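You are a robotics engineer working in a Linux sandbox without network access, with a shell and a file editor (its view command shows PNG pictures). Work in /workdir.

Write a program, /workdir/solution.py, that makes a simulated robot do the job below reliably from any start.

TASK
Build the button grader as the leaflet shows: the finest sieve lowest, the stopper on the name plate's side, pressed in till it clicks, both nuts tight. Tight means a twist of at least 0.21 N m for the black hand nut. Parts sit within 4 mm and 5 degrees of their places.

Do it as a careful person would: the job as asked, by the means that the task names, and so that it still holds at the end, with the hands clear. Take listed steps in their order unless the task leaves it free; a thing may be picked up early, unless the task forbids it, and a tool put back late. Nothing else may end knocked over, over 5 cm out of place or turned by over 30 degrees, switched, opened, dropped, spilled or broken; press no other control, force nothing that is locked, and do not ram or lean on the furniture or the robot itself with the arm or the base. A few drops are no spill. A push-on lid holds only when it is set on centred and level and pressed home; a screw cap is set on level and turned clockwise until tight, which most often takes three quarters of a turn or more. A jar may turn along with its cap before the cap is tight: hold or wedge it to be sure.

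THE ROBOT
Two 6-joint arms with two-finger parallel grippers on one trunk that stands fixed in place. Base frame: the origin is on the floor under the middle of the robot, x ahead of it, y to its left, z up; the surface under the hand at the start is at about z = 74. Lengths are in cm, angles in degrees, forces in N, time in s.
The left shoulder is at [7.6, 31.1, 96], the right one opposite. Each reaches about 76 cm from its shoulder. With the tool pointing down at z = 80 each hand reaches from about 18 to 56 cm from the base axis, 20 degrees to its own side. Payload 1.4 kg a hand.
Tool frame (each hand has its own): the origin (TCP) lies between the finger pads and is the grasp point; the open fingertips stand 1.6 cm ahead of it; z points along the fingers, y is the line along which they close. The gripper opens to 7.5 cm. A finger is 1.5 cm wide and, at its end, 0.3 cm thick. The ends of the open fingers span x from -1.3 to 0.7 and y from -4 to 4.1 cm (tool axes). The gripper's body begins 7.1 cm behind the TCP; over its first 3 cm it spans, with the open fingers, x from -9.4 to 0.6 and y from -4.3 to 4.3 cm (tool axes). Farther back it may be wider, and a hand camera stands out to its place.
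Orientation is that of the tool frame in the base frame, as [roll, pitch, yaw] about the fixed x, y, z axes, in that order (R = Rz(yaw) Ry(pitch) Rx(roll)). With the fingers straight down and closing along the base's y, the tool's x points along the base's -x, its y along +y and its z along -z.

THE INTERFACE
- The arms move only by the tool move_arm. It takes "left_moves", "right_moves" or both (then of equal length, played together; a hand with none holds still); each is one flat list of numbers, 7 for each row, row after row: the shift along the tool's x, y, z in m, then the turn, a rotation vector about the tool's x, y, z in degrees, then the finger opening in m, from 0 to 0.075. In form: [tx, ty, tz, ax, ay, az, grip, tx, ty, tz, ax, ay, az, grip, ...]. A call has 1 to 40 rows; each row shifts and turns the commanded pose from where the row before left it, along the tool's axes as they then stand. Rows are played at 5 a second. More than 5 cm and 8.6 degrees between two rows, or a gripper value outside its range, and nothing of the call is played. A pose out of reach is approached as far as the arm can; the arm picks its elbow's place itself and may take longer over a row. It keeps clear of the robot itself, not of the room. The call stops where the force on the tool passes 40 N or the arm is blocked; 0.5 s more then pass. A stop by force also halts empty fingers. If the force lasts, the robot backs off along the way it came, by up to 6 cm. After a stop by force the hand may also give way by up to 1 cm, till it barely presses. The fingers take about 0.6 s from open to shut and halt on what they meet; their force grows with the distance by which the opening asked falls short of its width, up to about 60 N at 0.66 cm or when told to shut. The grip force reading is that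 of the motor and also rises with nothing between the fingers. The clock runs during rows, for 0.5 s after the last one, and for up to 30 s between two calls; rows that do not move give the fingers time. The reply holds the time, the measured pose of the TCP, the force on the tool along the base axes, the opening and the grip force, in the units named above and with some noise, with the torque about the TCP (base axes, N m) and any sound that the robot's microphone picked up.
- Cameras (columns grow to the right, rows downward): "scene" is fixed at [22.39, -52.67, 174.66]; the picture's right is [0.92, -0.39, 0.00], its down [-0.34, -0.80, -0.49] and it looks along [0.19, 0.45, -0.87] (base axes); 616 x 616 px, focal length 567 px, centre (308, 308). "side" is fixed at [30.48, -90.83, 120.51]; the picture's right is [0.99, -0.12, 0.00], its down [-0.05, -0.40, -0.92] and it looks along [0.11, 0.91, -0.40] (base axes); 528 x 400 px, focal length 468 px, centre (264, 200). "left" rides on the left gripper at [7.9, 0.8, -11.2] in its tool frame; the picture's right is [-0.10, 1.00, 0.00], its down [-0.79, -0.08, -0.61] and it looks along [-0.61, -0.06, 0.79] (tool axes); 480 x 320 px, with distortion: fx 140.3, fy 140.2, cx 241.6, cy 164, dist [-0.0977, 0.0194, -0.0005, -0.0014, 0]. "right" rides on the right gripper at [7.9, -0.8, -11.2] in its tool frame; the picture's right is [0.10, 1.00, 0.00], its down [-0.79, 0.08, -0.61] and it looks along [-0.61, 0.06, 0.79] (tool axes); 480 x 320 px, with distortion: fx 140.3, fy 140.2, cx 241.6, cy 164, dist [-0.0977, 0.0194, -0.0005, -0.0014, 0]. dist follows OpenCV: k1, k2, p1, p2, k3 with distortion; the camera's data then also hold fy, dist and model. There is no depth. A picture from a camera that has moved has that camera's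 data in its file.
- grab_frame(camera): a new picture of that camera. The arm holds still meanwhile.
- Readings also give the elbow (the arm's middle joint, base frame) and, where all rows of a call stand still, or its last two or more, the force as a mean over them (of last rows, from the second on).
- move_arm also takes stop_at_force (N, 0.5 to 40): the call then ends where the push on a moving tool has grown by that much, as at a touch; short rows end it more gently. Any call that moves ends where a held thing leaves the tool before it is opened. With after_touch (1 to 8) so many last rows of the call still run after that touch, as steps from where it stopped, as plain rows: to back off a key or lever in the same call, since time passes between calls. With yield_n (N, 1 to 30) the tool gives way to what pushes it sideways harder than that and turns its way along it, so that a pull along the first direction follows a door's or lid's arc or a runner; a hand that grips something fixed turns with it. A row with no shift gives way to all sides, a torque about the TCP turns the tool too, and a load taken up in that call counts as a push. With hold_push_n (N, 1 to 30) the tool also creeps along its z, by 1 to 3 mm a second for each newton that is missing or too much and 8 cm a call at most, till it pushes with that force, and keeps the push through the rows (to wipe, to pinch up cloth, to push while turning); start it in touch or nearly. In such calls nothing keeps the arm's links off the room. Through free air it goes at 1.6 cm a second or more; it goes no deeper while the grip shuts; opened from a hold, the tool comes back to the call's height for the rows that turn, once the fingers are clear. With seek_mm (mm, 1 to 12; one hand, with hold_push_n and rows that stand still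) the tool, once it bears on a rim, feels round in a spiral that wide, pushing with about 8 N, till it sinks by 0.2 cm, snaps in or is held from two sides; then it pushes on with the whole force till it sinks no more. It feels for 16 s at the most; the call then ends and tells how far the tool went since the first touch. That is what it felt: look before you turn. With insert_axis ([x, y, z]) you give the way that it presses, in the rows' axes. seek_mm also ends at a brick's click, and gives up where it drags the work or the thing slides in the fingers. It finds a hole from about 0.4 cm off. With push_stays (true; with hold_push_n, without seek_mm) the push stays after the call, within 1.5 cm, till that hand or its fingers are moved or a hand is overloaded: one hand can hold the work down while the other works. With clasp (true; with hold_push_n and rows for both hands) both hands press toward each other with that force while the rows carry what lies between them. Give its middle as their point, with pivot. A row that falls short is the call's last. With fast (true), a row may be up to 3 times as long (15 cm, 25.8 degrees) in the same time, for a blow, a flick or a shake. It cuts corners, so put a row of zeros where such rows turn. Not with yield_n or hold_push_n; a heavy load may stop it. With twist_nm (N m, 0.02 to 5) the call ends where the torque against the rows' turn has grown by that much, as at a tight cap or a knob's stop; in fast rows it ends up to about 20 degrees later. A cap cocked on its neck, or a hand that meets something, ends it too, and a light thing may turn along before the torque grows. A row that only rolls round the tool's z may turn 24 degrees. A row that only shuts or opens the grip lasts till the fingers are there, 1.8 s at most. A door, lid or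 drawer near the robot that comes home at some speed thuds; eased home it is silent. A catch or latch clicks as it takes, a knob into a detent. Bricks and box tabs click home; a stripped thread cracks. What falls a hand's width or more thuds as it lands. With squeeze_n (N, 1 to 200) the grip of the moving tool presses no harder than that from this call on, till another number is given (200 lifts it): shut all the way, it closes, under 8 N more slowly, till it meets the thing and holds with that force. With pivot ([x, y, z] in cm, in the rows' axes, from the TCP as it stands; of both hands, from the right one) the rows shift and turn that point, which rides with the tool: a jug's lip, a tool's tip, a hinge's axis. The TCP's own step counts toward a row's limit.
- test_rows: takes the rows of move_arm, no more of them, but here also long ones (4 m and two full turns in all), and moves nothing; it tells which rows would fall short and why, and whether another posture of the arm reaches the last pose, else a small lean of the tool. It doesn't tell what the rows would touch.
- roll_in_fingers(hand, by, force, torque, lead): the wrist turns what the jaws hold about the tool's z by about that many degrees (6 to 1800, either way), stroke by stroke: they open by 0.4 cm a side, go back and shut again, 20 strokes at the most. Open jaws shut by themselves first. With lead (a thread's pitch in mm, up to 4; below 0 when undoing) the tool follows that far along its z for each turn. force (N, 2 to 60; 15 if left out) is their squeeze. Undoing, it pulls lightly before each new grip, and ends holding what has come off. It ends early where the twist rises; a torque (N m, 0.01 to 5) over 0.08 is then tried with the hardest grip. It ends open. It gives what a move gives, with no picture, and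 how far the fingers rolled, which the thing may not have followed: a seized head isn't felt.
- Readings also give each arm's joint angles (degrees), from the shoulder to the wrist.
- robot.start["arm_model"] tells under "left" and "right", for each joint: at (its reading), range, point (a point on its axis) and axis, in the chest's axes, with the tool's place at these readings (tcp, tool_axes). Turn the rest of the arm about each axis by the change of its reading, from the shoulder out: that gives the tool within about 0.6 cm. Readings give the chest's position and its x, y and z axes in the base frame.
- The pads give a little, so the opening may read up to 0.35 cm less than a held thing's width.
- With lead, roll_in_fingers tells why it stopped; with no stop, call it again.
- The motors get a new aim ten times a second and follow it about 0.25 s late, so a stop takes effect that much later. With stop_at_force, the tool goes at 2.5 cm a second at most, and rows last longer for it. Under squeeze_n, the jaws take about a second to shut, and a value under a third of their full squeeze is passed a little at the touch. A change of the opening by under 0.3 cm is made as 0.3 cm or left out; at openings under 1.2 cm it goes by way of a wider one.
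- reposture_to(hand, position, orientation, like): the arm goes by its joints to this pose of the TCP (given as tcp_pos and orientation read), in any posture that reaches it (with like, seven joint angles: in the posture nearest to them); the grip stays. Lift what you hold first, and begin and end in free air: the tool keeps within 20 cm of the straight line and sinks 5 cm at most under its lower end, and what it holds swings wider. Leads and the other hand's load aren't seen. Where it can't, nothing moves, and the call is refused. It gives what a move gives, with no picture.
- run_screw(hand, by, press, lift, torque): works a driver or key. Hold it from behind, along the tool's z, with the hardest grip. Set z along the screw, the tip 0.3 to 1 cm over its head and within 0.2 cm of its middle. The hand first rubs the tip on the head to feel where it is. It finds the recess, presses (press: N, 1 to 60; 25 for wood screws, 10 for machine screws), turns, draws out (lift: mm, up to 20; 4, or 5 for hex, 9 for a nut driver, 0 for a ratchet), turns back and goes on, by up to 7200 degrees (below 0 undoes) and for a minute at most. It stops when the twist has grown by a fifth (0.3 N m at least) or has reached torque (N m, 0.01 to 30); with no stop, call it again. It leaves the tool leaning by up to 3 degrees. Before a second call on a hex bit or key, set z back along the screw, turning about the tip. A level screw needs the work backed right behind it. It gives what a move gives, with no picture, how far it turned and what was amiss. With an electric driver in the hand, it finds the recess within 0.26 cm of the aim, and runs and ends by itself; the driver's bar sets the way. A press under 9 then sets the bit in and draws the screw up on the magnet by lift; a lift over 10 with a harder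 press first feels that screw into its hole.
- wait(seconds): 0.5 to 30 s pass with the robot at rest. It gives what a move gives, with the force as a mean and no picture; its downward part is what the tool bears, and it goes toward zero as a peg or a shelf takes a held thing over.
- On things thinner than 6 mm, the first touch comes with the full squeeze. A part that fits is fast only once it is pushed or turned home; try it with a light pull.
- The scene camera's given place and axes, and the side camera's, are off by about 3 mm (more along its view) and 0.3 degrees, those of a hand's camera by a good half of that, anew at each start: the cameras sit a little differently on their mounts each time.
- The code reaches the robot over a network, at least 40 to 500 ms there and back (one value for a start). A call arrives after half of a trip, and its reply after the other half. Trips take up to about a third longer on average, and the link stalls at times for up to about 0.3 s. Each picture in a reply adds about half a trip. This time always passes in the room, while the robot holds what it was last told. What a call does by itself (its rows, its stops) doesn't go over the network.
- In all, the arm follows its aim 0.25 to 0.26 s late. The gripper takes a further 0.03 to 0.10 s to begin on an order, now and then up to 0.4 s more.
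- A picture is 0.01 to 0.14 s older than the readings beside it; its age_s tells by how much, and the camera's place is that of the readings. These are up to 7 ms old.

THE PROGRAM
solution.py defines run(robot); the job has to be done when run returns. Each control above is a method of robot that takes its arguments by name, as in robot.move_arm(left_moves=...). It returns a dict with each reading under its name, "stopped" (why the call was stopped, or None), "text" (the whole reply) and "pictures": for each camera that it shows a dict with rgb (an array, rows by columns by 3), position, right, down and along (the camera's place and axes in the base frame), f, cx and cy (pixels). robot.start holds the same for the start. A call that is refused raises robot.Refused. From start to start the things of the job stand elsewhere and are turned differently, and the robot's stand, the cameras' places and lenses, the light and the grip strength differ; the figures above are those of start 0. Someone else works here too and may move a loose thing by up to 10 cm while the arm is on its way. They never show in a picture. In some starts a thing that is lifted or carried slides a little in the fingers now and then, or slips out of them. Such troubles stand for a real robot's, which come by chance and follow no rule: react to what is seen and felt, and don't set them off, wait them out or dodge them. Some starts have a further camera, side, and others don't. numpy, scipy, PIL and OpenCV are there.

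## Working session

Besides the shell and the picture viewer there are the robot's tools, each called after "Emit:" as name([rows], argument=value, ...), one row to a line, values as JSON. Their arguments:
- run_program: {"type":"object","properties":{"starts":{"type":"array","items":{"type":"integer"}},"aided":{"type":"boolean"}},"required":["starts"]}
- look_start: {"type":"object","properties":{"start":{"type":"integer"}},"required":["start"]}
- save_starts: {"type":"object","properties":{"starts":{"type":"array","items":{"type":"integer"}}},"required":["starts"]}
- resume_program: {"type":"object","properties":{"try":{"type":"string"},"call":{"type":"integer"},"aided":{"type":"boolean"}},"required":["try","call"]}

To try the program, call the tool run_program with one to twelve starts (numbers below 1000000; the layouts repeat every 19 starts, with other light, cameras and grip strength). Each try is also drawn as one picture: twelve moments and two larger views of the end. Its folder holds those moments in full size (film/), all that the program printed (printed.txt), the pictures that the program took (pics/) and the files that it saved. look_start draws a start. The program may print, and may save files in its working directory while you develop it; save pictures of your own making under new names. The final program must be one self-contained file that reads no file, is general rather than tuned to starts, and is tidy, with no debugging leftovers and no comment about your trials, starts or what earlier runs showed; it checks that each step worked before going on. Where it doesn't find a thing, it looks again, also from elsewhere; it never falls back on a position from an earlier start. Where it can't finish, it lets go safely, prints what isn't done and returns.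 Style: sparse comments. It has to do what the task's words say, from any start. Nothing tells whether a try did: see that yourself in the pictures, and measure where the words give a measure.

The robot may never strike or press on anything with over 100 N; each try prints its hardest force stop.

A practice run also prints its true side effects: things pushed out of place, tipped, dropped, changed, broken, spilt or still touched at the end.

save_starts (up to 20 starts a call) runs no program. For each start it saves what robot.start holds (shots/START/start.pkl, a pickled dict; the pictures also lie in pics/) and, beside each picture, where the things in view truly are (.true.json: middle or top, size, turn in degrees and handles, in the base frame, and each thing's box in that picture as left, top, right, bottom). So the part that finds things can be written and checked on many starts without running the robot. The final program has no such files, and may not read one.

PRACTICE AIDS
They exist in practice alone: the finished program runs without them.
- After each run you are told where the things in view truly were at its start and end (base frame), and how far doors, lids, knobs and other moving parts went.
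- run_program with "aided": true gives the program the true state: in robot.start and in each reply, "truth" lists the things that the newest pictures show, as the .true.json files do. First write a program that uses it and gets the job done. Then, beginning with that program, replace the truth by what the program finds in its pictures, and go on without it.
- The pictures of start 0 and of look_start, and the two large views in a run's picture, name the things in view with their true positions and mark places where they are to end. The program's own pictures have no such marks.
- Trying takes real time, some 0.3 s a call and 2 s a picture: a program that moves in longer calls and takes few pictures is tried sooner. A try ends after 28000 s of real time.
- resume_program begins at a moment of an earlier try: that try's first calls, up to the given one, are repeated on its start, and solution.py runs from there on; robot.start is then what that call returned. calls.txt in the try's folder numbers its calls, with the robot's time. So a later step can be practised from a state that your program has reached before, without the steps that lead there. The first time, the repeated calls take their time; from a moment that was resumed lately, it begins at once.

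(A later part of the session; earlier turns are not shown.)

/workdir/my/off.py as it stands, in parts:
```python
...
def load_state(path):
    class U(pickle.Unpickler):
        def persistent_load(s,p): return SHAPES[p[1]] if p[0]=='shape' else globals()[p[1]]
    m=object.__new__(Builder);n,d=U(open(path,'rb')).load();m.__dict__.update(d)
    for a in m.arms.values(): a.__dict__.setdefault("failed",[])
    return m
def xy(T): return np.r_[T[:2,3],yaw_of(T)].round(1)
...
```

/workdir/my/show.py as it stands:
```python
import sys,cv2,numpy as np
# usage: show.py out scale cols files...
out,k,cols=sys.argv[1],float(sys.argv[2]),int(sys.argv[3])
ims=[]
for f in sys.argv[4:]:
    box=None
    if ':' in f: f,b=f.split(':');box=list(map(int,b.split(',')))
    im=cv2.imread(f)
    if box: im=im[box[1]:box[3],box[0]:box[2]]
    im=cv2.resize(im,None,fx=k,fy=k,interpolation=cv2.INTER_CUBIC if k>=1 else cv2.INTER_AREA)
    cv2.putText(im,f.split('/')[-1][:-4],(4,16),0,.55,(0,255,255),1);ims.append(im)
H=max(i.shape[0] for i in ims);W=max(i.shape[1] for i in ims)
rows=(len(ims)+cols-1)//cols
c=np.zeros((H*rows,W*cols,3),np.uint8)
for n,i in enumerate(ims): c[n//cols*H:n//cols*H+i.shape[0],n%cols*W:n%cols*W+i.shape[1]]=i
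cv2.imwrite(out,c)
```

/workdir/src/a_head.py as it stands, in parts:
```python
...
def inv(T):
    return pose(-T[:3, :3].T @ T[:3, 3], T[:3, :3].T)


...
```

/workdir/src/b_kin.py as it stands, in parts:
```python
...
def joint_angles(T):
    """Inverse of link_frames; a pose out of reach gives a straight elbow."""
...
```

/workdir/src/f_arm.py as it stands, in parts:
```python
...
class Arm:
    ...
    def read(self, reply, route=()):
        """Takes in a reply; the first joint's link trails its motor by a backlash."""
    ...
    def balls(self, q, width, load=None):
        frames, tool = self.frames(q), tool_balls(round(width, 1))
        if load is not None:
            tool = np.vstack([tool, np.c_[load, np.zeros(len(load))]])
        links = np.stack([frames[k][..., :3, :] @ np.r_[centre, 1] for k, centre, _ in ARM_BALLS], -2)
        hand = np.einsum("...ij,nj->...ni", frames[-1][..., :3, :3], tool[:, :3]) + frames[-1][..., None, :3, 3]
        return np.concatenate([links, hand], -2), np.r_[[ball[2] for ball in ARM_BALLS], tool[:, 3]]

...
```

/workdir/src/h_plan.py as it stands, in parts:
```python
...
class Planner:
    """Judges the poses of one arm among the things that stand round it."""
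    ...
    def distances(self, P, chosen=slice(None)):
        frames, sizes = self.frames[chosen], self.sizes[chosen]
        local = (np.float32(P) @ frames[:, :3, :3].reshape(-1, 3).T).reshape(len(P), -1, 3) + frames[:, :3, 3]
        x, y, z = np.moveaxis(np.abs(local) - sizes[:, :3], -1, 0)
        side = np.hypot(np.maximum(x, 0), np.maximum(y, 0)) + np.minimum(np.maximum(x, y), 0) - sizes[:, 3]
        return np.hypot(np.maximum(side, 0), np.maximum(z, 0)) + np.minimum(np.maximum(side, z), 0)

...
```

```bash
cd /workdir && cat src/d_vision.py src/e_find.py
```

```text
# ---------------------------------------------------------------- fitting shapes to pictures

OPPONENT = np.array([[1 / 3, 1 / 3, 1 / 3], [1.2, -1.2, 0], [-0.75, -0.75, 1.5]])


def tones(rgb):
    """Lightness, redness and blueness, in which a change of light is only a shift."""
    return np.log(np.maximum(rgb, 0) + 12.0) @ OPPONENT.T


def shade(paint, slope):
    return SIDE_TONE[paint] + (TOP_TONE - SIDE_TONE)[paint] * np.clip(slope, 0, 1)[..., None]


def likeness(tone, paint, slope=1.0):
    return np.exp(-0.5 * (((tone - shade(paint, np.asarray(slope))) / TONE_SPREAD[paint]) ** 2).sum(-1))


def camera_pose(picture):
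    u, _, vt = np.linalg.svd(np.c_[picture["right"], picture["down"], picture["along"]])
    return pose(picture["position"], u @ vt)


class View:
    def __init__(self, picture, camera):
        self.camera, self.light, self.robot = camera, np.zeros(3), []
        self.rgb = np.asarray(picture["rgb"], np.float32)
        self.focal = np.array([picture["f"], picture.get("fy", picture["f"])])
        self.centre = np.array([picture["cx"], picture["cy"]]) - 0.5
        self.dist = np.asarray(picture.get("dist", np.zeros(5)), float)

    def lens(self, Q):
        x = np.clip(Q[..., :2] / np.maximum(Q[..., 2:], 1e-3), -9, 9)
        a, b, k = x[..., :1], x[..., 1:], self.dist
        r = a * a + b * b
        skew = np.concatenate([2 * k[2] * a * b + k[3] * (r + 2 * a * a), k[2] * (r + 2 * b * b) + 2 * k[3] * a * b], -1)
        return (x * (1 + k[0] * r + k[1] * r * r + k[4] * r ** 3) + skew) * self.focal + self.centre

    def project(self, P):
        return self.lens(apply(inv(self.camera.W), P))

    def inside(self, uv):
        return ((uv > 3) & (uv < np.array(self.rgb.shape[1::-1]) - 4)).all(-1)

    def pixels(self, uv):
        uv = uv.astype(np.float32)
        return cv2.remap(self.rgb, uv[..., 0], uv[..., 1], cv2.INTER_CUBIC, borderMode=cv2.BORDER_REPLICATE)

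    def sample(self, P):
        """The tones at a grid of points in the room, and which of them lie in the picture."""
        Q = apply(inv(self.camera.W), P)
        uv = self.lens(Q)
        return tones(self.pixels(uv)) - self.light, self.inside(uv) & (Q[..., 2] > 1.5)

    def rays(self, step):
        """A point on the line of sight of every so many pixels."""
        uv = grid(np.arange(0.0, self.rgb.shape[0], step), np.arange(0.0, self.rgb.shape[1], step), 0)[..., 1::-1]
        x = cv2.undistortPoints(((uv - self.centre) / self.focal).reshape(-1, 1, 2), np.eye(3), self.dist)[:, 0]
        return apply(self.camera.W, np.c_[x, np.ones(len(x))]).reshape(*uv.shape[:2], 3)

    def expect(self, P, scene):
        """Distance, paint and slope of what the picture should show in the direction of each point."""
        eye = self.camera.W[:3, 3]
        return [x.reshape(P.shape[:-1]) for x in cast(eye, unit(P.reshape(-1, 3) - eye), scene + self.robot)]

    def bare_table(self, P, scene):
        return self.expect(P, scene)[1] == PAINT["table"]

    def measure_light(self, scene):
        self.light = np.zeros(3)
        P = grid(np.arange(33.0, 63), np.arange(-48.0, 56), TABLE)
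        tone, shown = self.sample(P)
        tone = tone[shown & self.bare_table(P, scene)]
        self.light = np.median(tone, 0) if len(tone) > 30 else np.median(tones(self.rgb[:100]), (0, 1))

    def prefers(self, scene, other, body):
        """By how much the colours round a body agree better with one scene than with another, and on how many pixels."""
        eye, middle, s = self.camera.W[:3, 3], apply(body.W, body.shape.middle), np.linspace(-1, 1, 60)
        P = middle + grid(s, s, 0) @ np.linalg.svd((middle - eye)[None])[2][::-1] * body.shape.radius
        tone, shown = self.sample(P)
        (_, paint, slope), (_, paint2, slope2) = self.expect(P[shown], scene), self.expect(P[shown], other)
        gain = (likeness(tone[shown], paint, slope) - likeness(tone[shown], paint2, slope2))[paint != paint2]
        area = (self.focal[0] * body.shape.radius / 30 / norm(middle - eye)) ** 2
        return np.array([gain.sum(), len(gain)]) * area


def grid(xs, ys, z):
    return np.stack(np.broadcast_arrays(xs[:, None], ys[None], float(z)), -1)


def cast(eye, rays, scene):
    """Distance, paint and upward slope of the face that each ray meets first."""
    depth = np.where(rays[:, 2] < -1e-3, (TABLE - eye[2]) / np.minimum(rays[:, 2], -1e-3), 1e4)
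    paint, slope = np.zeros(len(rays), int), np.ones(len(rays))
    for body in scene:
        W, shape = body.W, body.shape
        origin, local = apply(inv(W), eye), rays @ W[:3, :3]
        middle = shape.middle - origin
        near = np.flatnonzero(middle @ middle - (local @ middle) ** 2 < shape.radius ** 2)
        for normals, offsets, own in shape.solids if len(near) else ():
            rate = local[near] @ normals.T + 1e-12
            crossing = (offsets - normals @ origin) / rate
            entries = np.where(rate < 0, crossing, -1e9)
            entry = entries.max(1)
            hit = (entry > 0) & (entry < depth[near]) & (entry < np.where(rate > 0, crossing, 1e9).min(1))
            k = near[hit]
            depth[k], paint[k], slope[k] = entry[hit], own, normals[entries[hit].argmax(1)] @ W[2, :3]
    return depth, paint, slope


class Edges:
    """Points on the edges of bodies that a view should show, and the like edges near them in its picture."""

    def __init__(self, view, bodies, scene, reach):
        self.view, self.bodies = view, bodies
        lens = view.camera.W
        eye, found = lens[:3, 3], []
        for k, body in enumerate(bodies):
            shape, W = body.shape, body.W
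            sight = apply(inv(W), eye) - shape.points
            a, b = (sight * shape.face_a).sum(1) > 0, (sight * shape.face_b).sum(1) > 0
            chosen = np.flatnonzero((a != b) | (a & b & ((shape.face_a * shape.face_b).sum(1) < 0.5)))
            local, step = shape.points[chosen], shape.steps[chosen] @ W[:3, :3].T
            P = apply(W, local)
            uv = view.project(P)
            run = view.project(P + 0.1 * step) - uv
            keep = view.inside(uv) & ((P - eye) @ lens[:3, 2] > 1.5) & (shape.rank[chosen] < norm(run) * 4)
            found.append(np.c_[np.full(len(P), k), local, P, step, uv, unit(run)[:, ::-1] * (-1, 1)][keep])
        owner, local, P, step, uv, across = np.split(np.vstack(found), (1, 4, 7, 10, 12), 1)
        side = unit(np.cross(P - eye, step))
        scale = ((view.project(P + 0.01 * side) - uv) * across).sum(1) / 0.01 + 1e-9
        half = 0.5 * side / scale[:, None]
        depth, paint, slope = view.expect(np.array([P - half, P + half]), scene)
        expected = shade(paint, slope)
        contrast, rod = expected[1] - expected[0], (paint == PAINT["rod"]).sum(0) == 1
        keep = (depth.min(0) > norm(P - eye) - 0.25 - 3 / np.abs(scale)) & ((norm(contrast) > 0.12) | rod) \
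            & (paint != PAINT["robot"]).all(0)
        self.owner, self.local, self.uv, self.across = owner[keep, 0].astype(int), local[keep], uv[keep], across[keep]
        self.match = np.zeros(keep.sum())
        if keep.any():
            self.search(contrast[keep], paint[:, keep], rod[keep], reach)

    def search(self, contrast, paint, rod, reach):
        s = np.arange(-reach - 2, reach + 2.01, 0.5)
        across = self.across[:, None]
        line, along = self.uv[:, None] + s[:, None] * across, across[..., ::-1] * (1, -1)
        profile = sum(self.view.pixels(line + k * along) for k in (-0.8, 0, 0.8)) / 3
        steep, tone, s = norm(profile[:, 4:-2] - profile[:, 2:-4]), tones(profile), s[4:-4]
        weight = np.where(SHINY[paint].any(0)[:, None, None], (0.3, 1, 1), 1.0)
        seen, wanted = (tone[:, 7:-1] - tone[:, 1:-7]) * weight, contrast[:, None] * weight
        agreement = (unit(seen) * unit(wanted)).sum(-1)
        in_shadow = np.where((paint[0] == paint[1])[:, None], -0.7 * agreement, -1)
        like = np.clip((np.maximum(agreement, in_shadow) - 0.35) / 0.45, 0, 1) \
            * np.clip((norm(seen) / (norm(wanted) + 1e-6) - 0.12) / 0.33, 0, 1)
        before, here, after = steep[:, :-2], steep[:, 1:-1], steep[:, 2:]
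        quality = np.where(rod[:, None], 0.6, like) * np.clip((here - 3) / 12, 0, 1) * ((here > before) & (here >= after))
        offset = s + 0.25 * np.clip((before - after) / np.minimum(before - 2 * here + after, -1e-6), -1, 1)
        best = np.argsort(-quality * (1 - 0.3 * np.abs(s) / reach), 1)[:, :3]
        self.offset, self.quality = np.take_along_axis(offset, best, 1), np.take_along_axis(quality, best, 1)

    def equations(self, spread):
        """For each body: normal equations for its motion against the camera."""
        if not len(self.owner):
            return
        W = np.array([body.W for body in self.bodies])[self.owner]
        P = np.einsum("nij,nj->ni", W[:, :3, :3], self.local) + W[:, :3, 3]
        uv = self.view.project(P[:, None] + 0.01 * np.eye(4)[:, 1:])
        x = ((uv - self.uv[:, None]) * self.across[:, None]).sum(-1)
        gradient, error = (x[:, 1:] - x[:, :1]) / 0.01, x[:, :1] - self.offset
        belief = self.quality * np.exp(-0.5 * (error / spread) ** 2)
        weight = self.quality * belief / (belief.sum(1, keepdims=True) + 0.25) / (1.6 * spread) ** 2
        self.match = (np.minimum(2 * self.quality, 1) * np.exp(-0.5 * error ** 2)).max(1)
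        rows = np.c_[gradient, np.cross(P, gradient)]
        for k in np.unique(self.owner):
            own = self.owner == k
            yield self.bodies[k], rows[own].T @ (rows * weight.sum(1)[:, None])[own], rows[own].T @ (weight * error).sum(1)[own]

    def support(self, body):
        """How many edge points of the body should show, and how many of them do."""
        own = self.owner == self.bodies.index(body)
        return np.array([own.sum(), self.match[own].sum()])


class Belief:
    """A Kalman filter over the places of all things and the errors of arms and cameras."""

    def __init__(self):
        self.slots, self.cov = {}, np.zeros((0, 0))

    def reset(self, body, sigma):
        if body not in self.slots:
            self.slots[body] = slice(len(self.cov), len(self.cov) + body.size)
            self.cov = np.pad(self.cov, (0, body.size))
        self.loosen(body, sigma, 0.0)

    def loosen(self, body, sigma, keep=1.0, about=None):
        """Adds doubt along and about the body's axes, or those of another body."""
        k, ways = self.slots[body], np.diag(sigma)
        if about:
            ways = np.linalg.solve(body.motion(), about.motion()) @ ways
        self.cov[k] *= keep
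        self.cov[:, k] *= keep
        self.cov[k, k] += ways @ ways.T

    def coupling(self, body, other, motions):
        J = np.zeros((6, len(self.cov)))
        for sign, chain in ((1, body.chain()), (-1, other.chain() if other else ())):
            for link in chain:
                if link in self.slots:
                    if link not in motions:
                        motions[link] = link.motion()
                    J[:, self.slots[link]] += sign * motions[link]
        return J

    def doubt(self, body, other=None):
        """Standard deviations of a body's pose against another, in its own axes."""
        J = np.linalg.solve(body.motion(), self.coupling(body, other, {}))
        return np.sqrt(np.abs(np.diag(J @ self.cov @ J.T)))

    def shift(self, x):
        for body, k in self.slots.items():
            if np.abs(x[k]).max() > 1e-9:
                body.nudge(x[k])

    def fit(self, views, bodies, scene, reaches):
        """Moves everything till the edges of the bodies lie on those in the pictures; returns their support."""
        n = len(self.cov)
        moved, eye, slack = np.zeros(n), np.eye(n), np.diag(np.square([0.015] * 3 + [0.1] * 3))
        for reach in reaches:
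            edges = [Edges(view, bodies, scene, reach) for view in views]
            for spread in np.geomspace(0.7 * reach, max(0.2 * reach, 0.5), 4):
                H, g, motions = np.zeros((n, n)), np.zeros(n), {}
                for seen in edges:
                    for body, A, b in seen.equations(spread):
                        J = self.coupling(body, seen.view.camera, motions)
                        wanted, got = seen.support(body)
                        trust = 1.0 if reach > reaches[-1] else np.clip(got / wanted / 0.2 - 1, 0, 1)
                        soften = trust * np.linalg.inv(np.eye(6) + A @ motions[body] @ slack @ motions[body].T)
                        H, g = H + J.T @ soften @ A @ J, g + J.T @ soften @ b
                total = self.cov @ np.linalg.solve(eye + H @ self.cov, H @ moved - g)
                self.shift(total - moved)
                moved = total
        cov = np.linalg.solve(eye + self.cov @ H, self.cov)
        self.cov, self.edges = (cov + cov.T) / 2, edges
        return {body: sum(seen.support(body) for seen in edges) for body in bodies}


# ---------------------------------------------------------------- finding things

# Height of the top face, its paints, and the turn after which it looks the same.
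LOOKS = dict({kind: (3.0, (kind,), 90) for kind in TRAYS}, white=(3.0, ("white", "floor"), 90),
             base=(3.3, ("walnut", "frame"), 180), lid=(1.8, ("pine", "handle"), 180), bar=(1.2, ("bar",), 180),
             stopper=(2.1, ("orange",), 1), nut=(1.6, ("nut", "brass"), 1), buffer=(1.0, ("rubber",), 1))


@functools.lru_cache(None)
def stencils(kind, yaw, cell):
    """Seen from above: the weights of each paint of a thing, then of the table round it."""
    n = int((norm(SHAPES[kind].high[:2]) + 1.5) / cell)
    P, eye = grid(np.arange(-n, n + 1) * cell, np.arange(-n, n + 1) * cell, TABLE), np.array([0, 0, 3e3])
    paint = cast(eye, unit(P.reshape(-1, 3) - eye), [Body(flat(0, 0, TABLE, yaw), kind=kind)])[1].reshape(P.shape[:2])
    away = cv2.distanceTransform((paint == 0).astype(np.uint8), cv2.DIST_L2, 3) * cell
    masks = [paint == PAINT[name] for name in LOOKS[kind][1]] + [(away > 0.35) & (away < 1.25)]
    return np.float32([mask[::-1, ::-1] / mask.sum() for mask in masks])


def resemblance(view, kind, P, cell):
    """For each point of a grid: how much the picture looks like a thing there, at which yaw, and the view's say."""
    _, paints, period = LOOKS[kind]
    tone, shown = view.sample(P)
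    size = [fft.next_fast_len(n + 64, True) for n in shown.shape]
    maps = fft.rfft2(np.float32([likeness(tone, PAINT[name]) * shown for name in paints + ("table",)]).round(3), size)
    best, turn = np.zeros((2,) + shown.shape)
    for yaw in range(0, period, 6 if kind == "bar" else 10):
        weights = stencils(kind, yaw, cell)
        n = weights.shape[1] // 2
        *fills, margin = fft.irfft2(maps * fft.rfft2(weights, size), size)[:, n:n + P.shape[0], n:n + P.shape[1]]
        score = fills[0] * (0.5 + fills[-1] if len(fills) > 1 else 1) * (0.15 + margin)
        best, turn = np.maximum(best, score), np.where(score > best, yaw, turn)
    return best, turn, shown * (view.focal[0] / norm(P - view.camera.W[:3, 3])) ** 2


def candidates(views, kind, others, count):
    """Likely places of a kind of thing, each with the view that shows it; those on which the views agree come first."""
    cell = 0.45 if SHAPES[kind].radius > 3 else 0.3
    P = grid(np.arange(10, 92, cell), np.arange(-62, 82, cell), TABLE + LOOKS[kind][0])
    scores, turns, says = np.stack([resemblance(view, kind, P, cell) for view in views], 1)
    for body in others:
        scores[:, (np.abs(apply(inv(body.W), P)[..., :2]) < body.shape.high[:2] + 0.5).all(-1)] = 0
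    agreed = (says * [cv2.dilate(score, np.ones((9, 9))) for score in scores]).sum(0) / (says.sum(0) + 5)
    found = []
    for view, score, turn in zip(views, scores * agreed, turns):
        for _ in range(count):
            k = np.unravel_index(score.argmax(), score.shape)
            if score[k] > 0.003:
                found.append((score[k], view, flat(*P[k][:2], TABLE, turn[k])))
            score[norm(P - P[k]) < 1 + SHAPES[kind].high[1]] = 0
    return [entry[1:] for entry in sorted(found, key=lambda entry: -entry[0])]


def unexplained(view, kind, scene, table):
    """For every other pixel: the depth of the known scene, and how much better a kind of thing suits its colour."""
    tone, P, eye = tones(view.rgb[::2, ::2]) - view.light, view.rays(2), view.camera.W[:3, 3]
    depth, paint, slope = view.expect(P, scene)
    own = np.max([likeness(tone, PAINT[name], s) for name in LOOKS[kind][1] for s in (0, 0.5, 1)], 0)
    own *= lookup(table, eye + unit(P - eye) * depth[..., None]) > 0
    return depth, cv2.GaussianBlur(own - likeness(tone, paint, slope), (3, 3), 0)


def tumbled(views, kind, still, table, start):
    """Poses at any height and lean in which a thing covers unexplained colour, bred from random ones near the start."""
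    shape, random = SHAPES[kind], np.random.default_rng(len(still))
    core = random.uniform(shape.low, shape.high, (3000, 3))
    core = core[np.any([(core @ normals.T < offsets - 0.15).all(1) for normals, offsets, paint in shape.solids
                        if list(PAINTS)[paint] in LOOKS[kind][1]], 0)][:70]
    charts = [(view, *unexplained(view, kind, still, table)) for view in views]

    def worth(places, turns):
        P = places[:, None] + core @ turns.transpose(0, 2, 1)
        total = -20 * np.maximum(TABLE - P[..., 2], 0)
        for view, depth, gain in charts:
            uv = view.project(P)
            v, u = np.moveaxis(np.clip(np.round(uv[..., ::-1] / 2).astype(int), 0, np.array(gain.shape) - 1), -1, 0)
            total += gain[v, u] * view.inside(uv) * (norm(P - view.camera.W[:3, 3]) < depth[v, u] + 0.5)
        return total.mean(1) - 0.1 * np.maximum(norm(places[:, :2] - start[:2]) - 15, 0)

    def turning(count, sigma):
        return Rotation.from_rotvec(random.normal(0, sigma, (count, 3)), degrees=True).as_matrix()

    places = np.c_[random.normal(start[:2], 8, (30000, 2)), TABLE + np.minimum(random.exponential(5, 30000), 24)]
    turns = turning(30000, (22, 22, 0)) @ turning(30000, (0, 0, 180))
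    values = np.concatenate([worth(places[k:k + 3000], turns[k:k + 3000]) for k in range(0, 30000, 3000)])
    best = np.argsort(-values)[:60]
    places, turns, values = places[best], turns[best], values[best]
    for sigma in np.geomspace(2, 0.15, 30):
        near = np.repeat(places, 30, 0) + random.normal(0, sigma * 0.6, (1800, 3))
        turned = turning(1800, 6 * sigma) @ np.repeat(turns, 30, 0)
        brood = worth(near, turned).reshape(60, 30)
        better, child = brood.max(1) > values, np.arange(60) * 30 + brood.argmax(1)
        places[better], turns[better], values[better] = near[child[better]], turned[child[better]], brood.max(1)[better]
    found = []
    for k in np.argsort(-values):
        if all(norm(places[k] - W[:3, 3]) + 0.1 * norm(rotvec(turns[k].T @ W[:3, :3])[:2]) > 2 for W in found):
            found.append(pose(places[k], turns[k]))
    return found[:5]
```

```bash
cd /workdir && for d in runs/041_start*; do echo "== $d"; grep -E "TROUBLE|leant|pop|thud|blocked|wiggle" $d/log.txt | cut -c1-170 | awk '{k=$3; c[k]++; if (k!="wiggle") print} END{print "wiggles",c["wiggle"]}'; grep "stack true" $d/log.txt | tail -1 | cut -c1-260; done
```

```text
== runs/041_start19
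 887 #528 TROUBLE the buffer would not go in
wiggles 9
1399 #757   stack true [ 43.6   1.4 -90. ] [-0.1  0. ] [-0.1  0. ] [-0.2  0. ] [-0.2  0. ] [-0.1 -0.1] [9.2 0. ] [-0.1 -0.2] est [0.  0.2] [-0.1  0.1] [-0.2  0.1] [-0.2  0.1] [-0.1  0.1] [-0.1 -0. ] [-0.2 -0. ]
== runs/041_start21
 183 #83 TROUBLE the yellow is not where it was
wiggles 3
1488 #685   stack true [  37.7    2.7 -140. ] [-0.1 -0.1] [-0.1 -0. ] [-0.1 -0. ] [-0.1 -0. ] [-0.1 -0.1] [ 9.2 -0.1] [-0.1 -0.2] est [-0.   0.1] [-0.2  0.1] [-0.1  0.1] [-0.2  0.1] [-0.1  0.1] [-0. -0.] [ 0.  -0.1]
== runs/041_start22
 652 #314 TROUBLE the stopper is not where it was
wiggles 3
1334 #630   stack true [  41.6    5.8 -111. ] [ 0.  -0.1] [ 0.  -0.1] [ 0.1 -0.2] [ 0.1 -0.3] [ 0.1 -0.2] [9.3 0. ] [ 0.2 -0.2] est [0.  0.1] [-0.1 -0.1] [-0.  -0.1] [-0.  -0.2] [ 0.  -0.1] [ 0.1 -0.1] [ 0.1 -0.1]
== runs/041_start24
1091 #613 TROUBLE the nut was not gripped
1109 #637 TROUBLE the nut was not gripped
wiggles 2
1392 #769   stack true [  42.1    7.7 -119. ] [-0.1 -0. ] [ 0.  -0.1] [ 0.  -0.2] [ 0.1 -0.2] [ 0.  -0.1] [9.2 0.1] [ 0.  -0.1] est [-0.   0.1] [-0.1 -0.1] [-0.  -0.1] [-0.  -0.1] [-0.  -0.1] [-0.  -0.1] [-0.  0.]
== runs/041_start25
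 604 #312 TROUBLE the blue is not where it was
1471 #762 TROUBLE no hand reaches the stopper
1475 #765 TROUBLE no hand reaches the stopper
1475 #765 TROUBLE no hand reaches the stopper
1475 #765 TROUBLE no hand reaches the stopper
1475 #765 TROUBLE no hand reaches the stopper
1475 #765 TROUBLE no hand reaches the stopper
wiggles 6
1475 #765   stack true [44.7  3.4 78. ] [-0.   0.1] [0. 0.] [-0.   0.1] [-0.   0.1] [0.1 0.1] [9.2 0. ] [0.2 0.2] est [-0.  0.] [-0. -0.] [-0.  0.] [-0.  0.] [ 0.1 -0.1] [ 0.1 -0. ] [0.1 0. ]
== runs/041_start27
wiggles 5
1354 #678   stack true [  36.5   13.  -104. ] [-0.1 -0. ] [-0.1 -0. ] [-0.1 -0. ] [-0.1 -0. ] [-0.1 -0. ] [9.2 0. ] [-0.1 -0.1] est [0.  0.1] [-0.1  0.1] [-0.1  0.1] [-0.1  0.1] [-0.1  0. ] [-0.1  0.1] [-0.1 -0. ]
== runs/041_start28
 936 #511 TROUBLE the buffer is not where it was
wiggles 9
1525 #777   stack true [  42.5    4.3 -117. ] [-0.   0.1] [-0.1  0. ] [-0.1  0. ] [-0.1 -0. ] [-0.  -0.1] [-9.2  0. ] [ 0.  -0.3] est [0.1 0.2] [-0.1  0.2] [-0.1  0.1] [-0.1  0. ] [-0.1 -0.1] [ 0.  -0.1] [ 0.  -0.2]
== runs/041_start29
wiggles 3
1456 #746   stack true [  40.2  -11.4 -105. ] [-0.   0.1] [-0.1  0.2] [-0.1  0.2] [-0.1  0.1] [-0.  0.] [-9.2  0. ] [0.1 0. ] est [0.  0.2] [-0.1  0.1] [-0.1  0.1] [-0.2  0.1] [-0.1  0.1] [0. 0.] [0.1 0. ]
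== runs/041_start31
wiggles 5
1411 #663   stack true [ 42.4  -4.7 -71. ] [0. 0.] [-0.1  0.1] [-0.2  0.2] [-0.1  0.3] [-0.   0.2] [9.2 0. ] [0.1 0.2] est [-0.1  0.1] [-0.1  0.1] [-0.1  0.1] [-0.1  0.1] [-0.   0.1] [0.1 0.2] [0.1 0.2]
== runs/041_start32
 426 #178 TROUBLE the blue is not where it was
wiggles 3
1431 #681   stack true [  41.5    3.5 -111. ] [0. 0.] [-0.1 -0. ] [-0.1 -0.1] [ 0.  -0.1] [-0.1 -0.1] [9.2 0. ] [-0.1 -0.1] est [-0.  0.] [-0.1  0. ] [-0.  -0.1] [-0.1 -0.1] [-0.1 -0.1] [-0.1 -0.1] [-0.  -0.1]
== runs/041_start36
 349 #161 TROUBLE the blue is not where it was
 801 #410 TROUBLE the stopper would not go in
wiggles 11
1587 #851   stack true [41.8  3.7 77. ] [0. 0.] [0.1 0. ] [0.2 0. ] [0.1 0.1] [0.1 0.2] [9.1 0.1] [0.  0.3] est [ 0.1 -0. ] [ 0.2 -0. ] [ 0.2 -0. ] [0.2 0. ] [0.1 0.1] [0.1 0.2] [0.1 0.2]
== runs/041_start37
wiggles 4
1469 #687   stack true [ 42.3  -2.6 -84. ] [-0.1  0. ] [-0.2  0. ] [-0.2  0. ] [-0.2 -0.1] [-0.1 -0.1] [-9.3 -0. ] [-0.2 -0.2] est [-0.   0.1] [-0.2  0.2] [-0.2  0.1] [-0.2  0.1] [-0.1 -0. ] [-0.2 -0. ] [-0.2 -0. ]
```

```bash
cd /workdir && cat my/lg.py; python3 my/lg.py 041_start36 'reach|STATE' 355 470 | cut -c1-190
```

```text
import sys,re,glob
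# lg.py run [exclude-regex] [from-call] [to-call]
f=sorted(glob.glob('/workdir/runs/%s*/log.txt'%sys.argv[1]))[0]
ex=sys.argv[2] if len(sys.argv)>2 else '^$';a=int(sys.argv[3]) if len(sys.argv)>3 else 0;b=int(sys.argv[4]) if len(sys.argv)>4 else 1e9
n=0
for l in open(f):
    m=re.match(r' *\d+ #(\d+)',l)
    if m: n=int(m[1]);l=l[l.index('#'):]
    if re.search(ex,l) or not a<=n<=b or re.match(r'\s+[~^]+$',l): continue
    l=re.sub(r' +',' ',l.rstrip());l=l.replace('[ ','[').replace(' ]',']');l=re.sub(r'(?<!\d)0\.(?=\d)','.',l);l=re.sub(r'-?(?<!\d)0\.(?!\d)','0',l);l=re.sub(r'(\d)\.(?!\d)',r'\1',l)
    print(l[:200])
#358 sight stopper [41 33] rel [.08 -3.21 20.29 -.37 1.16 .61] TRUE [.19 -3.04 20.29] 47.0 2 hand [-.08 -.12 .05 -1.75 -.19 -.12]
#360 sight stopper [23 17] rel [.45 -3.38 19.68 -.3 .61 -.84] TRUE [.55 -3.26 19.69] 46.0 2 hand [-.07 -.12 .06 -1.74 -.2 -.12]
#360 wiggle
#362 sight stopper [22 15] rel [.05 -3.22 19.68 -.66 -.45 .11] TRUE [.19 -3.04 19.69] 47.0 1 hand [-.07 -.12 .06 -1.71 -.27 -.12]
#370 sight stopper [29 22] rel [-.03 -2.68 19.9 .68 -.66 -1.11] TRUE [.08 -2.55 19.89] 46.0 2 hand [-.07 -.12 .06 -1.8 -.2 -.12]
#377 sight stopper [40 31] rel [-.13 -2.7 20.26 .57 -.17 1.14] TRUE [-.02 -2.57 20.29] 48.0 2 hand [-.07 -.12 .07 -1.71 -.28 -.12]
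#379 sight stopper [20 14] rel [-.14 -2.71 19.8 .56 -.38 -1] TRUE [-.02 -2.57 19.79] 46.0 2 hand [-.07 -.12 .07 -1.73 -.24 -.12]
#379 wiggle
#381 sight stopper [20 17] rel [.04 -2.81 19.6 -.62 -.23 .13] TRUE [.1 -2.65 19.59] 47.0 1 hand [-.07 -.13 .06 -1.85 -.12 -.12]
#388 sight stopper [35 28] rel [-.03 -3.35 20 -1.78 .25 -1.54] TRUE [.11 -3.16 19.99] 45.0 1 hand [-.07 -.13 .05 -1.92 -.14 -.12]
#390 sight stopper [22 16] rel [-.02 -3.33 19.65 -1.48 .38 -2] TRUE [.11 -3.16 19.69] 45.0 1 hand [-.07 -.13 .05 -1.86 -.18 -.12]
#390 wiggle
#392 sight stopper [23 17] rel [.05 -3.44 19.67 -.83 -.36 -.03] TRUE [.14 -3.25 19.69] 47.0 1 hand [-.07 -.13 .06 -1.89 -.12 -.12]
#399 sight stopper [36 29] rel [-.19 -2.79 20.17 .49 .38 -.71] TRUE [-.1 -2.69 20.19] 46.0 2 hand [-.07 -.14 .06 -1.93 -.1 -.12]
#405 sight stopper [36 29] rel [-.07 -2.57 20.18 1.11 .27 -.09] TRUE [.05 -2.45 20.19] 47.0 3 hand [-.06 -.14 .07 -1.91 -.06 -.12]
#407 sight stopper [19 16] rel [.08 -2.67 19.63 1.03 -.13 -2.29] TRUE [.17 -2.53 19.59] 44.0 3 hand [-.06 -.14 .08 -1.88 -.01 -.13]
#407 wiggle
#409 sight stopper [19 15] rel [.14 -2.57 19.67 -.85 -.39 .17] TRUE [.25 -2.41 19.69] 47.0 1 hand [-.06 -.14 .07 -1.92 .08 -.13]
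#410 TROUBLE the stopper would not go in
#410 recover
#411 set_down [48.9 -14.8 114]
#414 sight stopper [43 34] rel [-16.58 -10.2 2.78 .67 .36 36.33] TRUE [-16.41 -10.26 2.89] 83.0 3 hand [-.06 -.13 .06 -1.96 .18 -.13]
#417 let_go
#420 sight stopper [48 43] rel [-16.28 -10.77 -.04 .2 -.12 36.56] TRUE [-16.18 -10.82 .09] 84.0 0
#423 == stopper
#423 pick stopper [48.8 -14.9 113.9] right 5.9 30
#425 sight stopper [47 44] rel [-16.27 -10.75 -.03 .2 -.1 26.56] TRUE [-16.18 -10.82 .09] 84.0 0
#428 sight stopper [49 43] rel [-16.26 -10.79 -.03 .2 -.11 26.57] TRUE [-16.18 -10.82 .09] 84.0 0
#433 width 2.66
#434 sight stopper [30 25] rel [-16.31 -10.87 -.02 .18 -.11 26.56] TRUE [-16.18 -10.82 .09] 84.0 0
#436 sight stopper [32 30] rel [-16.32 -10.84 3.81 -.48 -.69 26.68] TRUE [-16.28 -10.84 3.99] 84.0 0 hand [-.01 -.11 .05 -.55 -.63 .01]
#436 enter
#439 sight stopper [45 29] rel [.08 -3.11 20.76 -.16 -.21 -.01] TRUE [.17 -2.94 20.79] 57.0 1 hand [-.03 -.09 .05 -1.02 -.98 0]
#445 sight stopper [33 23] rel [.16 -2.97 20.74 0 -.32 .22] TRUE [.22 -2.72 20.79] 57.0 1 hand [-.03 -.08 .06 -1.44 -1.03 0]
#448 sight stopper [24 16] rel [-.02 -2.89 20.12 .3 .77 .62] TRUE [.1 -2.65 20.19] 58.0 2 hand [-.03 -.08 .07 -1.7 -1 0]
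#450 sight stopper [20 15] rel [.24 -3.08 19.66 .04 .03 -1.3] TRUE [.36 -2.89 19.69] 56.0 1 hand [-.03 -.08 .08 -1.59 -.95 0]
#450 wiggle
#452 sight stopper [19 14] rel [.01 -2.99 19.54 -.49 -.76 -.21] TRUE [.05 -2.86 19.59] 57.0 1 hand [-.02 -.08 .09 -1.44 -.98 0]
#460 sight stopper [34 25] rel [-.2 -2.9 20.03 -.4 -.4 -.28] TRUE [-.19 -2.71 20.09] 57.0 1 hand [-.02 -.08 .08 -1.44 -.98 0]
#467 sight stopper [32 23] rel [.05 -2.84 19.99 -.26 -1.24 -.98] TRUE [.1 -2.65 19.99] 56.0 1 hand [-.02 -.07 .08 -1.53 -.96 0]
```

```bash
cd /workdir && python3 my/lg.py 041_start19 'reach|STATE' 465 570 | cut -c1-190; echo; python3 my/lg.py 041_start24 'STATE|turn' 585 665 | cut -c1-190
```

```text
#468 sight buffer [44 27] rel [-8.98 0 25.27 -.25 -.35 -.86] TRUE [-8.9 -.1 25.2] 127.0 1 hand [.12 -.01 .2 .62 .49 -.02]
#470 sight buffer [27 16] rel [-8.91 .1 24.81 -.89 .12 -.95] TRUE [-8.8 0 24.79] 127.0 3 hand [.12 -.01 .2 .67 .77 -.01]
#470 wiggle
#472 sight buffer [27 16] rel [-8.91 .11 24.85 1.14 -.44 -.08] TRUE [-8.9 0 24.79] 128.0 2 hand [.11 -.01 .2 .71 1.05 -.01]
#479 sight buffer [43 30] rel [-9.36 .01 25.34 -.77 1.26 2.85] TRUE [-9.3 -.1 25.29] 131.0 4 hand [.11 0 .22 .86 1.16 -.01]
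#486 sight buffer [43 30] rel [-9.38 0 25.39 -.65 1.31 3.05] TRUE [-9.3 -.1 25.29] 131.0 4 hand [.1 0 .23 1 1.25 -.01]
#489 sight buffer [43 29] rel [-9.36 .02 25.24 -.81 1.48 3.17] TRUE [-9.3 -.1 25.2] 131.0 4 hand [.09 .01 .23 1.13 1.35 -.01]
#494 sight buffer [43 30] rel [-9.37 0 25.3 -.76 1.59 3.44] TRUE [-9.3 -.1 25.2] 131.0 4 hand [.09 .01 .23 1.25 1.47 -.01]
#496 sight buffer [27 19] rel [-9.36 .02 24.36 -.45 1.92 1.65] TRUE [-9.2 -.1 24.29] 130.0 4 hand [.09 .01 .22 1.37 1.71 -.01]
#496 wiggle
#498 sight buffer [27 17] rel [-9.34 .02 24.37 .31 -.02 .14] TRUE [-9.3 -.1 24.29] 128.0 2 hand [.08 .02 .22 1.56 1.96 -.01]
#503 sight buffer [42 27] rel [-8.92 .11 25.2 -.23 .25 -.4] TRUE [-8.9 0 25.2] 128.0 2 hand [.08 .02 .22 1.7 2.08 -.01]
#508 sight buffer [43 28] rel [-8.8 0 25.17 -.87 -.05 .81] TRUE [-8.7 -.1 25.09] 129.0 3 hand [.08 .02 .22 1.82 2.25 -.01]
#510 sight buffer [27 17] rel [-8.76 .04 24.82 -1.06 .39 .41] TRUE [-8.7 0 24.79] 128.0 3 hand [.08 .02 .22 1.93 2.5 -.01]
#510 wiggle
#512 sight buffer [27 14] rel [-8.66 .38 24.87 2.01 -.6 -.02] TRUE [-8.6 .3 24.79] 128.0 1 hand [.08 .02 .24 2.07 2.77 -.01]
#519 sight buffer [43 26] rel [-9.49 -.09 25.28 -.74 .53 1.13] TRUE [-9.4 -.2 25.2] 129.0 3 hand [.07 .02 .24 2.06 3.13 0]
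#523 sight buffer [42 29] rel [-9.61 .01 25.23 -.33 1.13 .73] TRUE [-9.5 -.1 25.2] 128.0 3 hand [.07 .02 .24 2.12 3.44 0]
#525 sight buffer [27 18] rel [-9.55 .01 24.84 -1.11 1.54 1.28] TRUE [-9.5 -.1 24.79] 129.0 4 hand [.07 .03 .23 2.18 3.71 0]
#525 wiggle
#527 sight buffer [27 18] rel [-9.57 .06 24.84 1.13 -.56 .33] TRUE [-9.5 0 24.79] 128.0 1 hand [.07 .03 .23 2.24 3.97 .01]
#528 TROUBLE the buffer would not go in
#528 recover
#529 set_down [39.3 20.2 -34.7]
#532 sight buffer [27 18] rel [-19.49 -4.42 3.09 -.42 -.14 54.91] TRUE [-19.5 -4.7 3.09] -177.0 3 hand [.07 .03 .23 2.2 4.14 .01]
#534 let_go
#537 sight buffer [41 35] rel [-19.62 -4.98 .02 -.08 .04 54.93] TRUE [-19.6 -5.2 -.01] -175.0 0
#540 == buffer
#540 pick buffer [39 20.3 -34.7] left 1.6 25
#542 sight buffer [38 35] rel [-19.62 -5.05 .01 -.07 .05 64.93] TRUE [-19.6 -5.2 -.01] -175.0 0
#545 sight buffer [42 34] rel [-19.64 -5.03 .01 -.07 .04 64.93] TRUE [-19.6 -5.2 -.01] -175.0 0
#549 width 2.01
#550 sight buffer [28 17] rel [-19.61 -4.92 .01 -.07 .05 64.93] TRUE [-19.6 -5.2 -.01] -176.0 0
#552 sight buffer [28 23] rel [-19.62 -4.93 4.12 -.07 .16 64.97] TRUE [-19.6 -5.2 4.2] -176.0 0 hand [.04 -.08 -.1 .01 .54 .08]
#552 enter
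#555 sight buffer [44 32] rel [-9.46 .03 25.7 -.84 .2 -.1] TRUE [-9.5 0 25.7] 119.0 1 hand [0 -.08 -.08 -.3 .51 .08]
#561 sight buffer [28 22] rel [-9.24 -.01 25.1 -1.9 -.04 .32] TRUE [-9.2 0 25.09] 120.0 2 hand [.01 -.07 -.09 -.52 .67 .08]
#563 sight buffer [28 21] rel [-9.14 .03 24.57 -2.52 .1 -.44] TRUE [-9.1 0 24.59] 119.0 2 hand [.01 -.07 -.09 -.7 .77 .08]
#563 wiggle
#565 sight buffer [29 24] rel [-9.17 -.08 24.22 -.07 -.14 .18] TRUE [-9.2 -.1 24.2] 119.0 1 hand [.01 -.07 -.1 -.86 .8 .08]
#565 entered
#568 sight buffer [24 12] rel [-9.25 -.07 22.69 -.23 .13 .24] TRUE [-9.2 -.1 22.7] 119.0 0 hand [.01 -.07 -.08 -1.03 .82 .08]
#568 let_go

#585 reach 0 err [.01 -.06 0] lead [.32 -.33 .3 -.25 .07 -.08] [.33 .66 .35 .4 .36 .35]
#587 reach 0 err [.09 .04 .02] lead [.32 -.51 .6 -.32 .14 -.16] [.33 .65 .34 .4 .36 .36]
#588 STOPPED stopped in row 16 (right hand): the torque grew by the amount asked; the commanded pose is now the measured one
#588 TEXT stopped in row 16 (right hand): the torque grew by the amount asked; the commanded pose is now the measured one
#597 sight nut [90 69] rel [9.18 .09 23.7 -.18 -.06 0] TRUE [9.22 .08 23.39] 125.0 0
#597 == nut
#597 detour nut 8.3
#597 pick nut [73.2 -26.2 0] right 6.4 45
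#599 sight nut [70 54] rel [14.21 43.33 .01 .03 -.01 139.37] TRUE [13.84 42.89 -.31] 128.0 0
#605 reach 6 err [.53 .03 .79] lead [-.52 -1.73 2.42 -1.88 -.6 .58] [.21 .58 .85 .48 .29 .36]
#606 sight nut [68 52] rel [14.11 43.29 .01 .03 -.01 139.37] TRUE [13.84 42.89 -.31] 128.0 0
#612 reach 6 err [.77 .02 1.41] lead [-.52 -1.75 2.5 -1.98 -.55 .54] [.21 .42 .26 .34 .37 .32]
#613 width .0
#613 TROUBLE the nut was not gripped
#613 recover
#617 == nut
#620 search []
#620 detour nut 12.5
#620 pick nut [73.5 -26.5 0] right 10.7 45
#622 sight nut [63 50] rel [13.83 43.2 .07 .01 -.04 159.34] TRUE [13.84 42.89 -.31] 128.0 0
#628 reach 6 err [.94 .04 1.4] lead [-.67 -2.1 2.5 -2.5 -.23 .64] [.22 .33 .85 .4 .37 .28]
#629 sight nut [65 50] rel [13.78 43.2 .07 .02 -.04 159.34] TRUE [13.84 42.89 -.31] 128.0 0
#635 reach 6 err [.88 .03 1.1] lead [-.67 -2.46 2.5 -2.5 -.23 .61] [.22 .33 .85 .33 .37 .25]
#637 width 2.41
#637 TROUBLE the nut was not gripped
#637 recover
#641 == nut
#644 free_fit nut 1.5 [73.4 -26.6 40] z 74.0 lean 0
#644 search []
#644 detour nut 13.5
#644 pick nut [73.4 -26.6 40] right 11.7 50
#646 sight nut [71 56] rel [14 43.33 .04 .02 -.02 119.32] TRUE [14.24 42.99 -.31] 138.0 0
#652 reach 6 err [.55 .04 .85] lead [-.67 -2.07 2.5 -1.88 -.58 .71] [.25 .38 .3 .19 .45 .29]
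#653 sight nut [65 43] rel [13.98 43.4 .04 .03 -.01 119.32] TRUE [14.24 42.99 -.31] 138.0 0
#659 reach 6 err [.74 .13 .87] lead [-.67 -2.23 2.5 -2.14 -.7 .71] [.25 .33 .77 .19 .43 .31]
#661 width 2.78
#662 sight nut [54 28] rel [13.69 43.53 .06 .03 0 119.32] TRUE [13.83 43.11 -.11] 135.0 1
#664 sight nut [54 32] rel [12.97 44.44 5.36 3.13 -1.13 119.29] TRUE [13.41 43.68 4.99] 135.0 3 hand [-.44 .17 -.83 -.13 .73 .3]
#664 set_down [37.4 -9.1 54]
```

```bash
cd /workdir && ls runs/041_start24 | grep -v '^o0' | tr '\n' ' '; sed -n '598,616p' runs/041_start24/calls.txt | cut -c1-300; cat my/off.py
```

```text
calls.txt cen170.pkl cen199.pkl cen228.pkl cen264.pkl cen290.pkl cen318.pkl cen347.pkl cen407.pkl film film.png in10.pkl in11.pkl in12.pkl in7.pkl in8.pkl in9.pkl log.txt pics printed.txt rec613.pkl rec637.pkl solution.py step0.pkl step1.pkl step10.pkl step11.pkl step12.pkl step12_1.pkl step12_2.pkl step13.pkl step2.pkl step3.pkl step4.pkl step5.pkl step6.pkl step7.pkl step8.pkl step9.pkl 598 1175.5 s move_arm
599 1175.6 s grab_frame
600 1177.8 s move_arm
601 1178.8 s move_arm
602 1179.8 s move_arm
603 1180.8 s move_arm
604 1181.8 s move_arm
605 1182.8 s move_arm
606 1182.9 s grab_frame
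607 1184.8 s move_arm
608 1185.8 s move_arm
609 1186.8 s move_arm
610 1187.8 s move_arm
611 1188.8 s move_arm
612 1189.8 s move_arm
613 1191.4 s move_arm
614 1192.8 s move_arm
615 1194.4 s move_arm
616 1194.5 s grab_frame
import pickle,time,sys,glob,json
for f in sorted(glob.glob('/workdir/src/*.py')): exec(compile(open(f).read(),f,'exec'))
np.set_printoptions(precision=2,suppress=True,linewidth=170)
NAME={'grader base':'base','white catch pan':'white','wooden lid':'lid','cross bar':'bar','rubber buffer':'buffer','orange stopper':'stopper','black hand nut':'nut'}
def true_things(truths):
    o={}
    for truth in truths:
      for t in truth:
        k=NAME.get(t['name'],t['name'].split()[0])
        if k in SHAPES and 'box' not in t['name']: o[(k,tuple(t['centre']))]=Body(flat(*t['centre'][:2],TABLE,t['yaw']),None,k)
    return list(o.values())
def draw(e,k=2):
    im=cv2.resize(e.view.rgb[:,:,::-1].astype(np.uint8),None,fx=k,fy=k,interpolation=cv2.INTER_CUBIC)
    if len(e.owner):
      W=np.array([b.W for b in e.bodies])[e.owner];uv=e.view.project(np.einsum('nij,nj->ni',W[:,:3,:3],e.local)+W[:,:3,3])
      for u,h in zip(uv,e.match):
        cv2.circle(im,tuple(int(round(((x+.5)*k-.5)*16)) for x in u),12,(0,255,0) if h>.5 else (0,255,255) if h>.15 else (0,0,255),-1,cv2.LINE_AA,4)
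    return im
def load(k,run='007'): return pickle.load(open('/workdir/runs/%s_start%d/log.pkl'%(run,k),'rb'))
def truth_builder(k):
    class Rb: start=pickle.load(open('/workdir/shots/%d/start.pkl'%k,'rb'))
    m=Builder(Rb);w=m.world;tr=[json.load(open(f)) for f in glob.glob('/workdir/shots/%d/pics/*.true.json'%k)]
    w.things=true_things([t if isinstance(t,list) else t['things'] for t in tr])
    for b in w.things: w.belief.reset(b,FLAT)
    m.base=w.all('base')[0]
    return m
def load_state(path):
    class U(pickle.Unpickler):
        def persistent_load(s,p): return SHAPES[p[1]] if p[0]=='shape' else globals()[p[1]]
    m=object.__new__(Builder);n,d=U(open(path,'rb')).load();m.__dict__.update(d)
    for a in m.arms.values(): a.__dict__.setdefault("failed",[])
    return m
def xy(T): return np.r_[T[:2,3],yaw_of(T)].round(1)
from PIL import Image
def picture(run,call,cam):
    calls=[int(l.split()[0]) for l in open('/workdir/runs/%s/calls.txt'%run) if 'grab_frame' in l]
    files=sorted((f for f in glob.glob('/workdir/runs/%s/pics/*.png'%run) if '/000_' not in f),key=lambda f:int(f.split('/')[-1].split('_')[0]))
    f=files[calls.index(call)][:-4];assert f.endswith(cam),f
    p=json.load(open(f+'.json'));p['rgb']=np.array(Image.open(f+'.png').convert('RGB'));return p
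def put_arm(m,run,call,cam,width=None):
    """sets the arm to where it stood for that picture"""
    a=m.arms[cam];C=pose((7.9,0.8*a.side,-11.2),np.eye(3))
    st=pickle.load(open('/workdir/shots/0/start.pkl','rb'));C=inv(read_pose(st,cam))@camera_pose(st['pictures'][cam])
    T=camera_pose(picture(run,call,cam))@inv(C)
    a.read({cam+'_tcp_pos':T[:3,3],cam+'_orientation':Rotation.from_matrix(T[:3,:3]).as_euler('xyz',degrees=True),cam+'_gripper_width':width or a.width,cam+'_torque':[0,0,0]})
def fake_look(m,run,call,cam,width=None):
    if cam in m.arms: put_arm(m,run,call,cam,width)
    class R:
        def grab_frame(camera): return {'pictures':{cam:picture(run,call,cam)}}
    m.world.robot=R
    return m.world.look(cam)
def frames_of(run):
    calls=[int(l.split()[0]) for l in open('/workdir/runs/%s/calls.txt'%run) if 'grab_frame' in l]
    files=sorted((f for f in glob.glob('/workdir/runs/%s/pics/*.png'%run) if '/000_' not in f),key=lambda f:int(f.split('/')[-1].split('_')[0]))
    return [(c,f.split('_')[-1][:-4]) for c,f in zip(calls,files)]
```

```bash
cd /workdir && export OMP_NUM_THREADS=1 OPENBLAS_NUM_THREADS=1 && cat > my/t9.py <<'E'
exec(open('/workdir/my/off.py').read())
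for s in ('rec613','rec637'):
    m=load_state('/workdir/runs/041_start24/%s.pkl'%s);a=m.arms['right']
    print('q',a.linkage.q,'cmd',joint_angles(inv(a.origin)@a.command),'place',a.place,'cmdpos',a.command[:3,3])
    print('err',a.linkage.error,'base',xy(m.base.W))
    c,r=a.balls(a.linkage.q,a.width);p=Planner(m.world,a);d=p.distances(c).min(1)-r;k=d.argmin();print('gap',d[k],k,c[k],(c[:,2]-r-74).min(),(c[:,2]-r-74).argmin())
    print(np.c_[c[:14],r[:14],d[:14]])
E
python3 my/t9.py; python3 my/show.py /tmp/a.png 1 2 runs/041_start24/o0606_right.jpg runs/041_start24/o0616_right.jpg; ls runs/041_start24/o06*scene*
```

```text
q [ 4.56 72.13 47.   10.71 -2.43  1.95] cmd [ 4.04 71.11 50.57  9.17 -3.26  2.44] place [ 73.27 -26.46  77.41   0.    46.05  -0.1 ] cmdpos [ 72.16 -26.09  77.75]
err [-0.36  0.01  0.2   3.62 -0.5   0.86  0.    0.05  0.02  0.25  0.22  0.  ] base [  42.5    7.  -119.4]
gap 11.761459350585938 0 [ 28.73 -28.89 102.08] 1.9036458640712937 40
[[ 28.73 -28.89 102.08   4.5   11.76]
 [ 34.81 -28.47 104.05   5.    17.35]
 [ 38.88 -28.18 105.19   4.7   21.66]
 [ 42.96 -27.9  106.34   4.2   22.58]
 [ 45.57 -27.72 104.87   4.2   22.63]
 [ 48.18 -27.54 103.39   4.2   23.  ]
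 [ 50.78 -27.35 101.92   4.2   23.68]
 [ 53.39 -27.17 100.45   4.2   24.4 ]
 [ 56.   -26.99  98.98   4.2   24.82]
 [ 59.04 -26.78  97.27   4.8   25.09]
 [ 61.7  -26.6   94.69   4.2   26.71]
 [ 64.34 -26.41  97.     4.2   28.23]
 [ 66.78 -26.25  94.64   4.2   29.48]
 [ 69.27 -26.07  97.51   3.6   31.82]]
q [  1.58  74.57  42.72  13.05  14.06 -14.65] cmd [  0.91  71.97  48.31  10.53  13.68 -14.22] place [ 73.62 -26.37  77.24  20.9   47.03  -0.94] cmdpos [ 72.47 -26.06  78.21]
err [-0.38  0.04  0.18  3.64 -0.5   0.85  0.    0.05  0.02  0.24  0.22  0.  ] base [  42.5    7.  -119.3]
gap 12.016155242919922 0 [ 29.02 -29.99 101.26] 1.721770851719441 40
[[ 29.02 -29.99 101.26   4.5   12.02]
 [ 35.18 -29.89 102.97   5.    17.68]
 [ 39.23 -29.82 104.25   4.7   22.03]
 [ 43.27 -29.74 105.52   4.2   24.17]
 [ 45.93 -29.7  104.14   4.2   24.44]
 [ 48.59 -29.65 102.75   4.2   25.  ]
 [ 51.25 -29.61 101.36   4.2   25.78]
 [ 53.91 -29.56  99.98   4.2   26.66]
 [ 56.58 -29.52  98.59   4.2   27.26]
 [ 59.68 -29.46  96.98   4.8   27.7 ]
 [ 62.32 -29.42  94.38   4.2   29.4 ]
 [ 64.98 -29.37  96.67   4.2   30.94]
 [ 67.41 -29.33  94.29   4.2   32.24]
 [ 69.93 -29.29  97.14   3.6   34.57]]
runs/041_start24/o0620_scene.jpg
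runs/041_start24/o0644_scene.jpg
runs/041_start24/o0667_scene.jpg
runs/041_start24/o0695_scene.jpg
```

```bash
cd /workdir && python3 my/show.py /tmp/a.png 0.8 2 runs/041_start24/o0606_right.jpg runs/041_start24/o0629_right.jpg runs/041_start24/o0620_scene.jpg runs/041_start24/o0667_scene.jpg; python3 my/lg.py 041_start24 'STATE|turn|sight|reach' 596 700
```

```text
#597 == nut
#597 detour nut 8.3
#597 pick nut [73.2 -26.2 0] right 6.4 45
#613 width .0
#613 TROUBLE the nut was not gripped
#613 recover
#617 == nut
#620 search []
#620 detour nut 12.5
#620 pick nut [73.5 -26.5 0] right 10.7 45
#637 width 2.41
#637 TROUBLE the nut was not gripped
#637 recover
#641 == nut
#644 free_fit nut 1.5 [73.4 -26.6 40] z 74.0 lean 0
#644 search []
#644 detour nut 13.5
#644 pick nut [73.4 -26.6 40] right 11.7 50
#661 width 2.78
#664 set_down [37.4 -9.1 54]
#670 let_go
#673 pick nut [37.8 -8.6 54.2] left 2.4 30
#688 width 2.87
#691 enter
```

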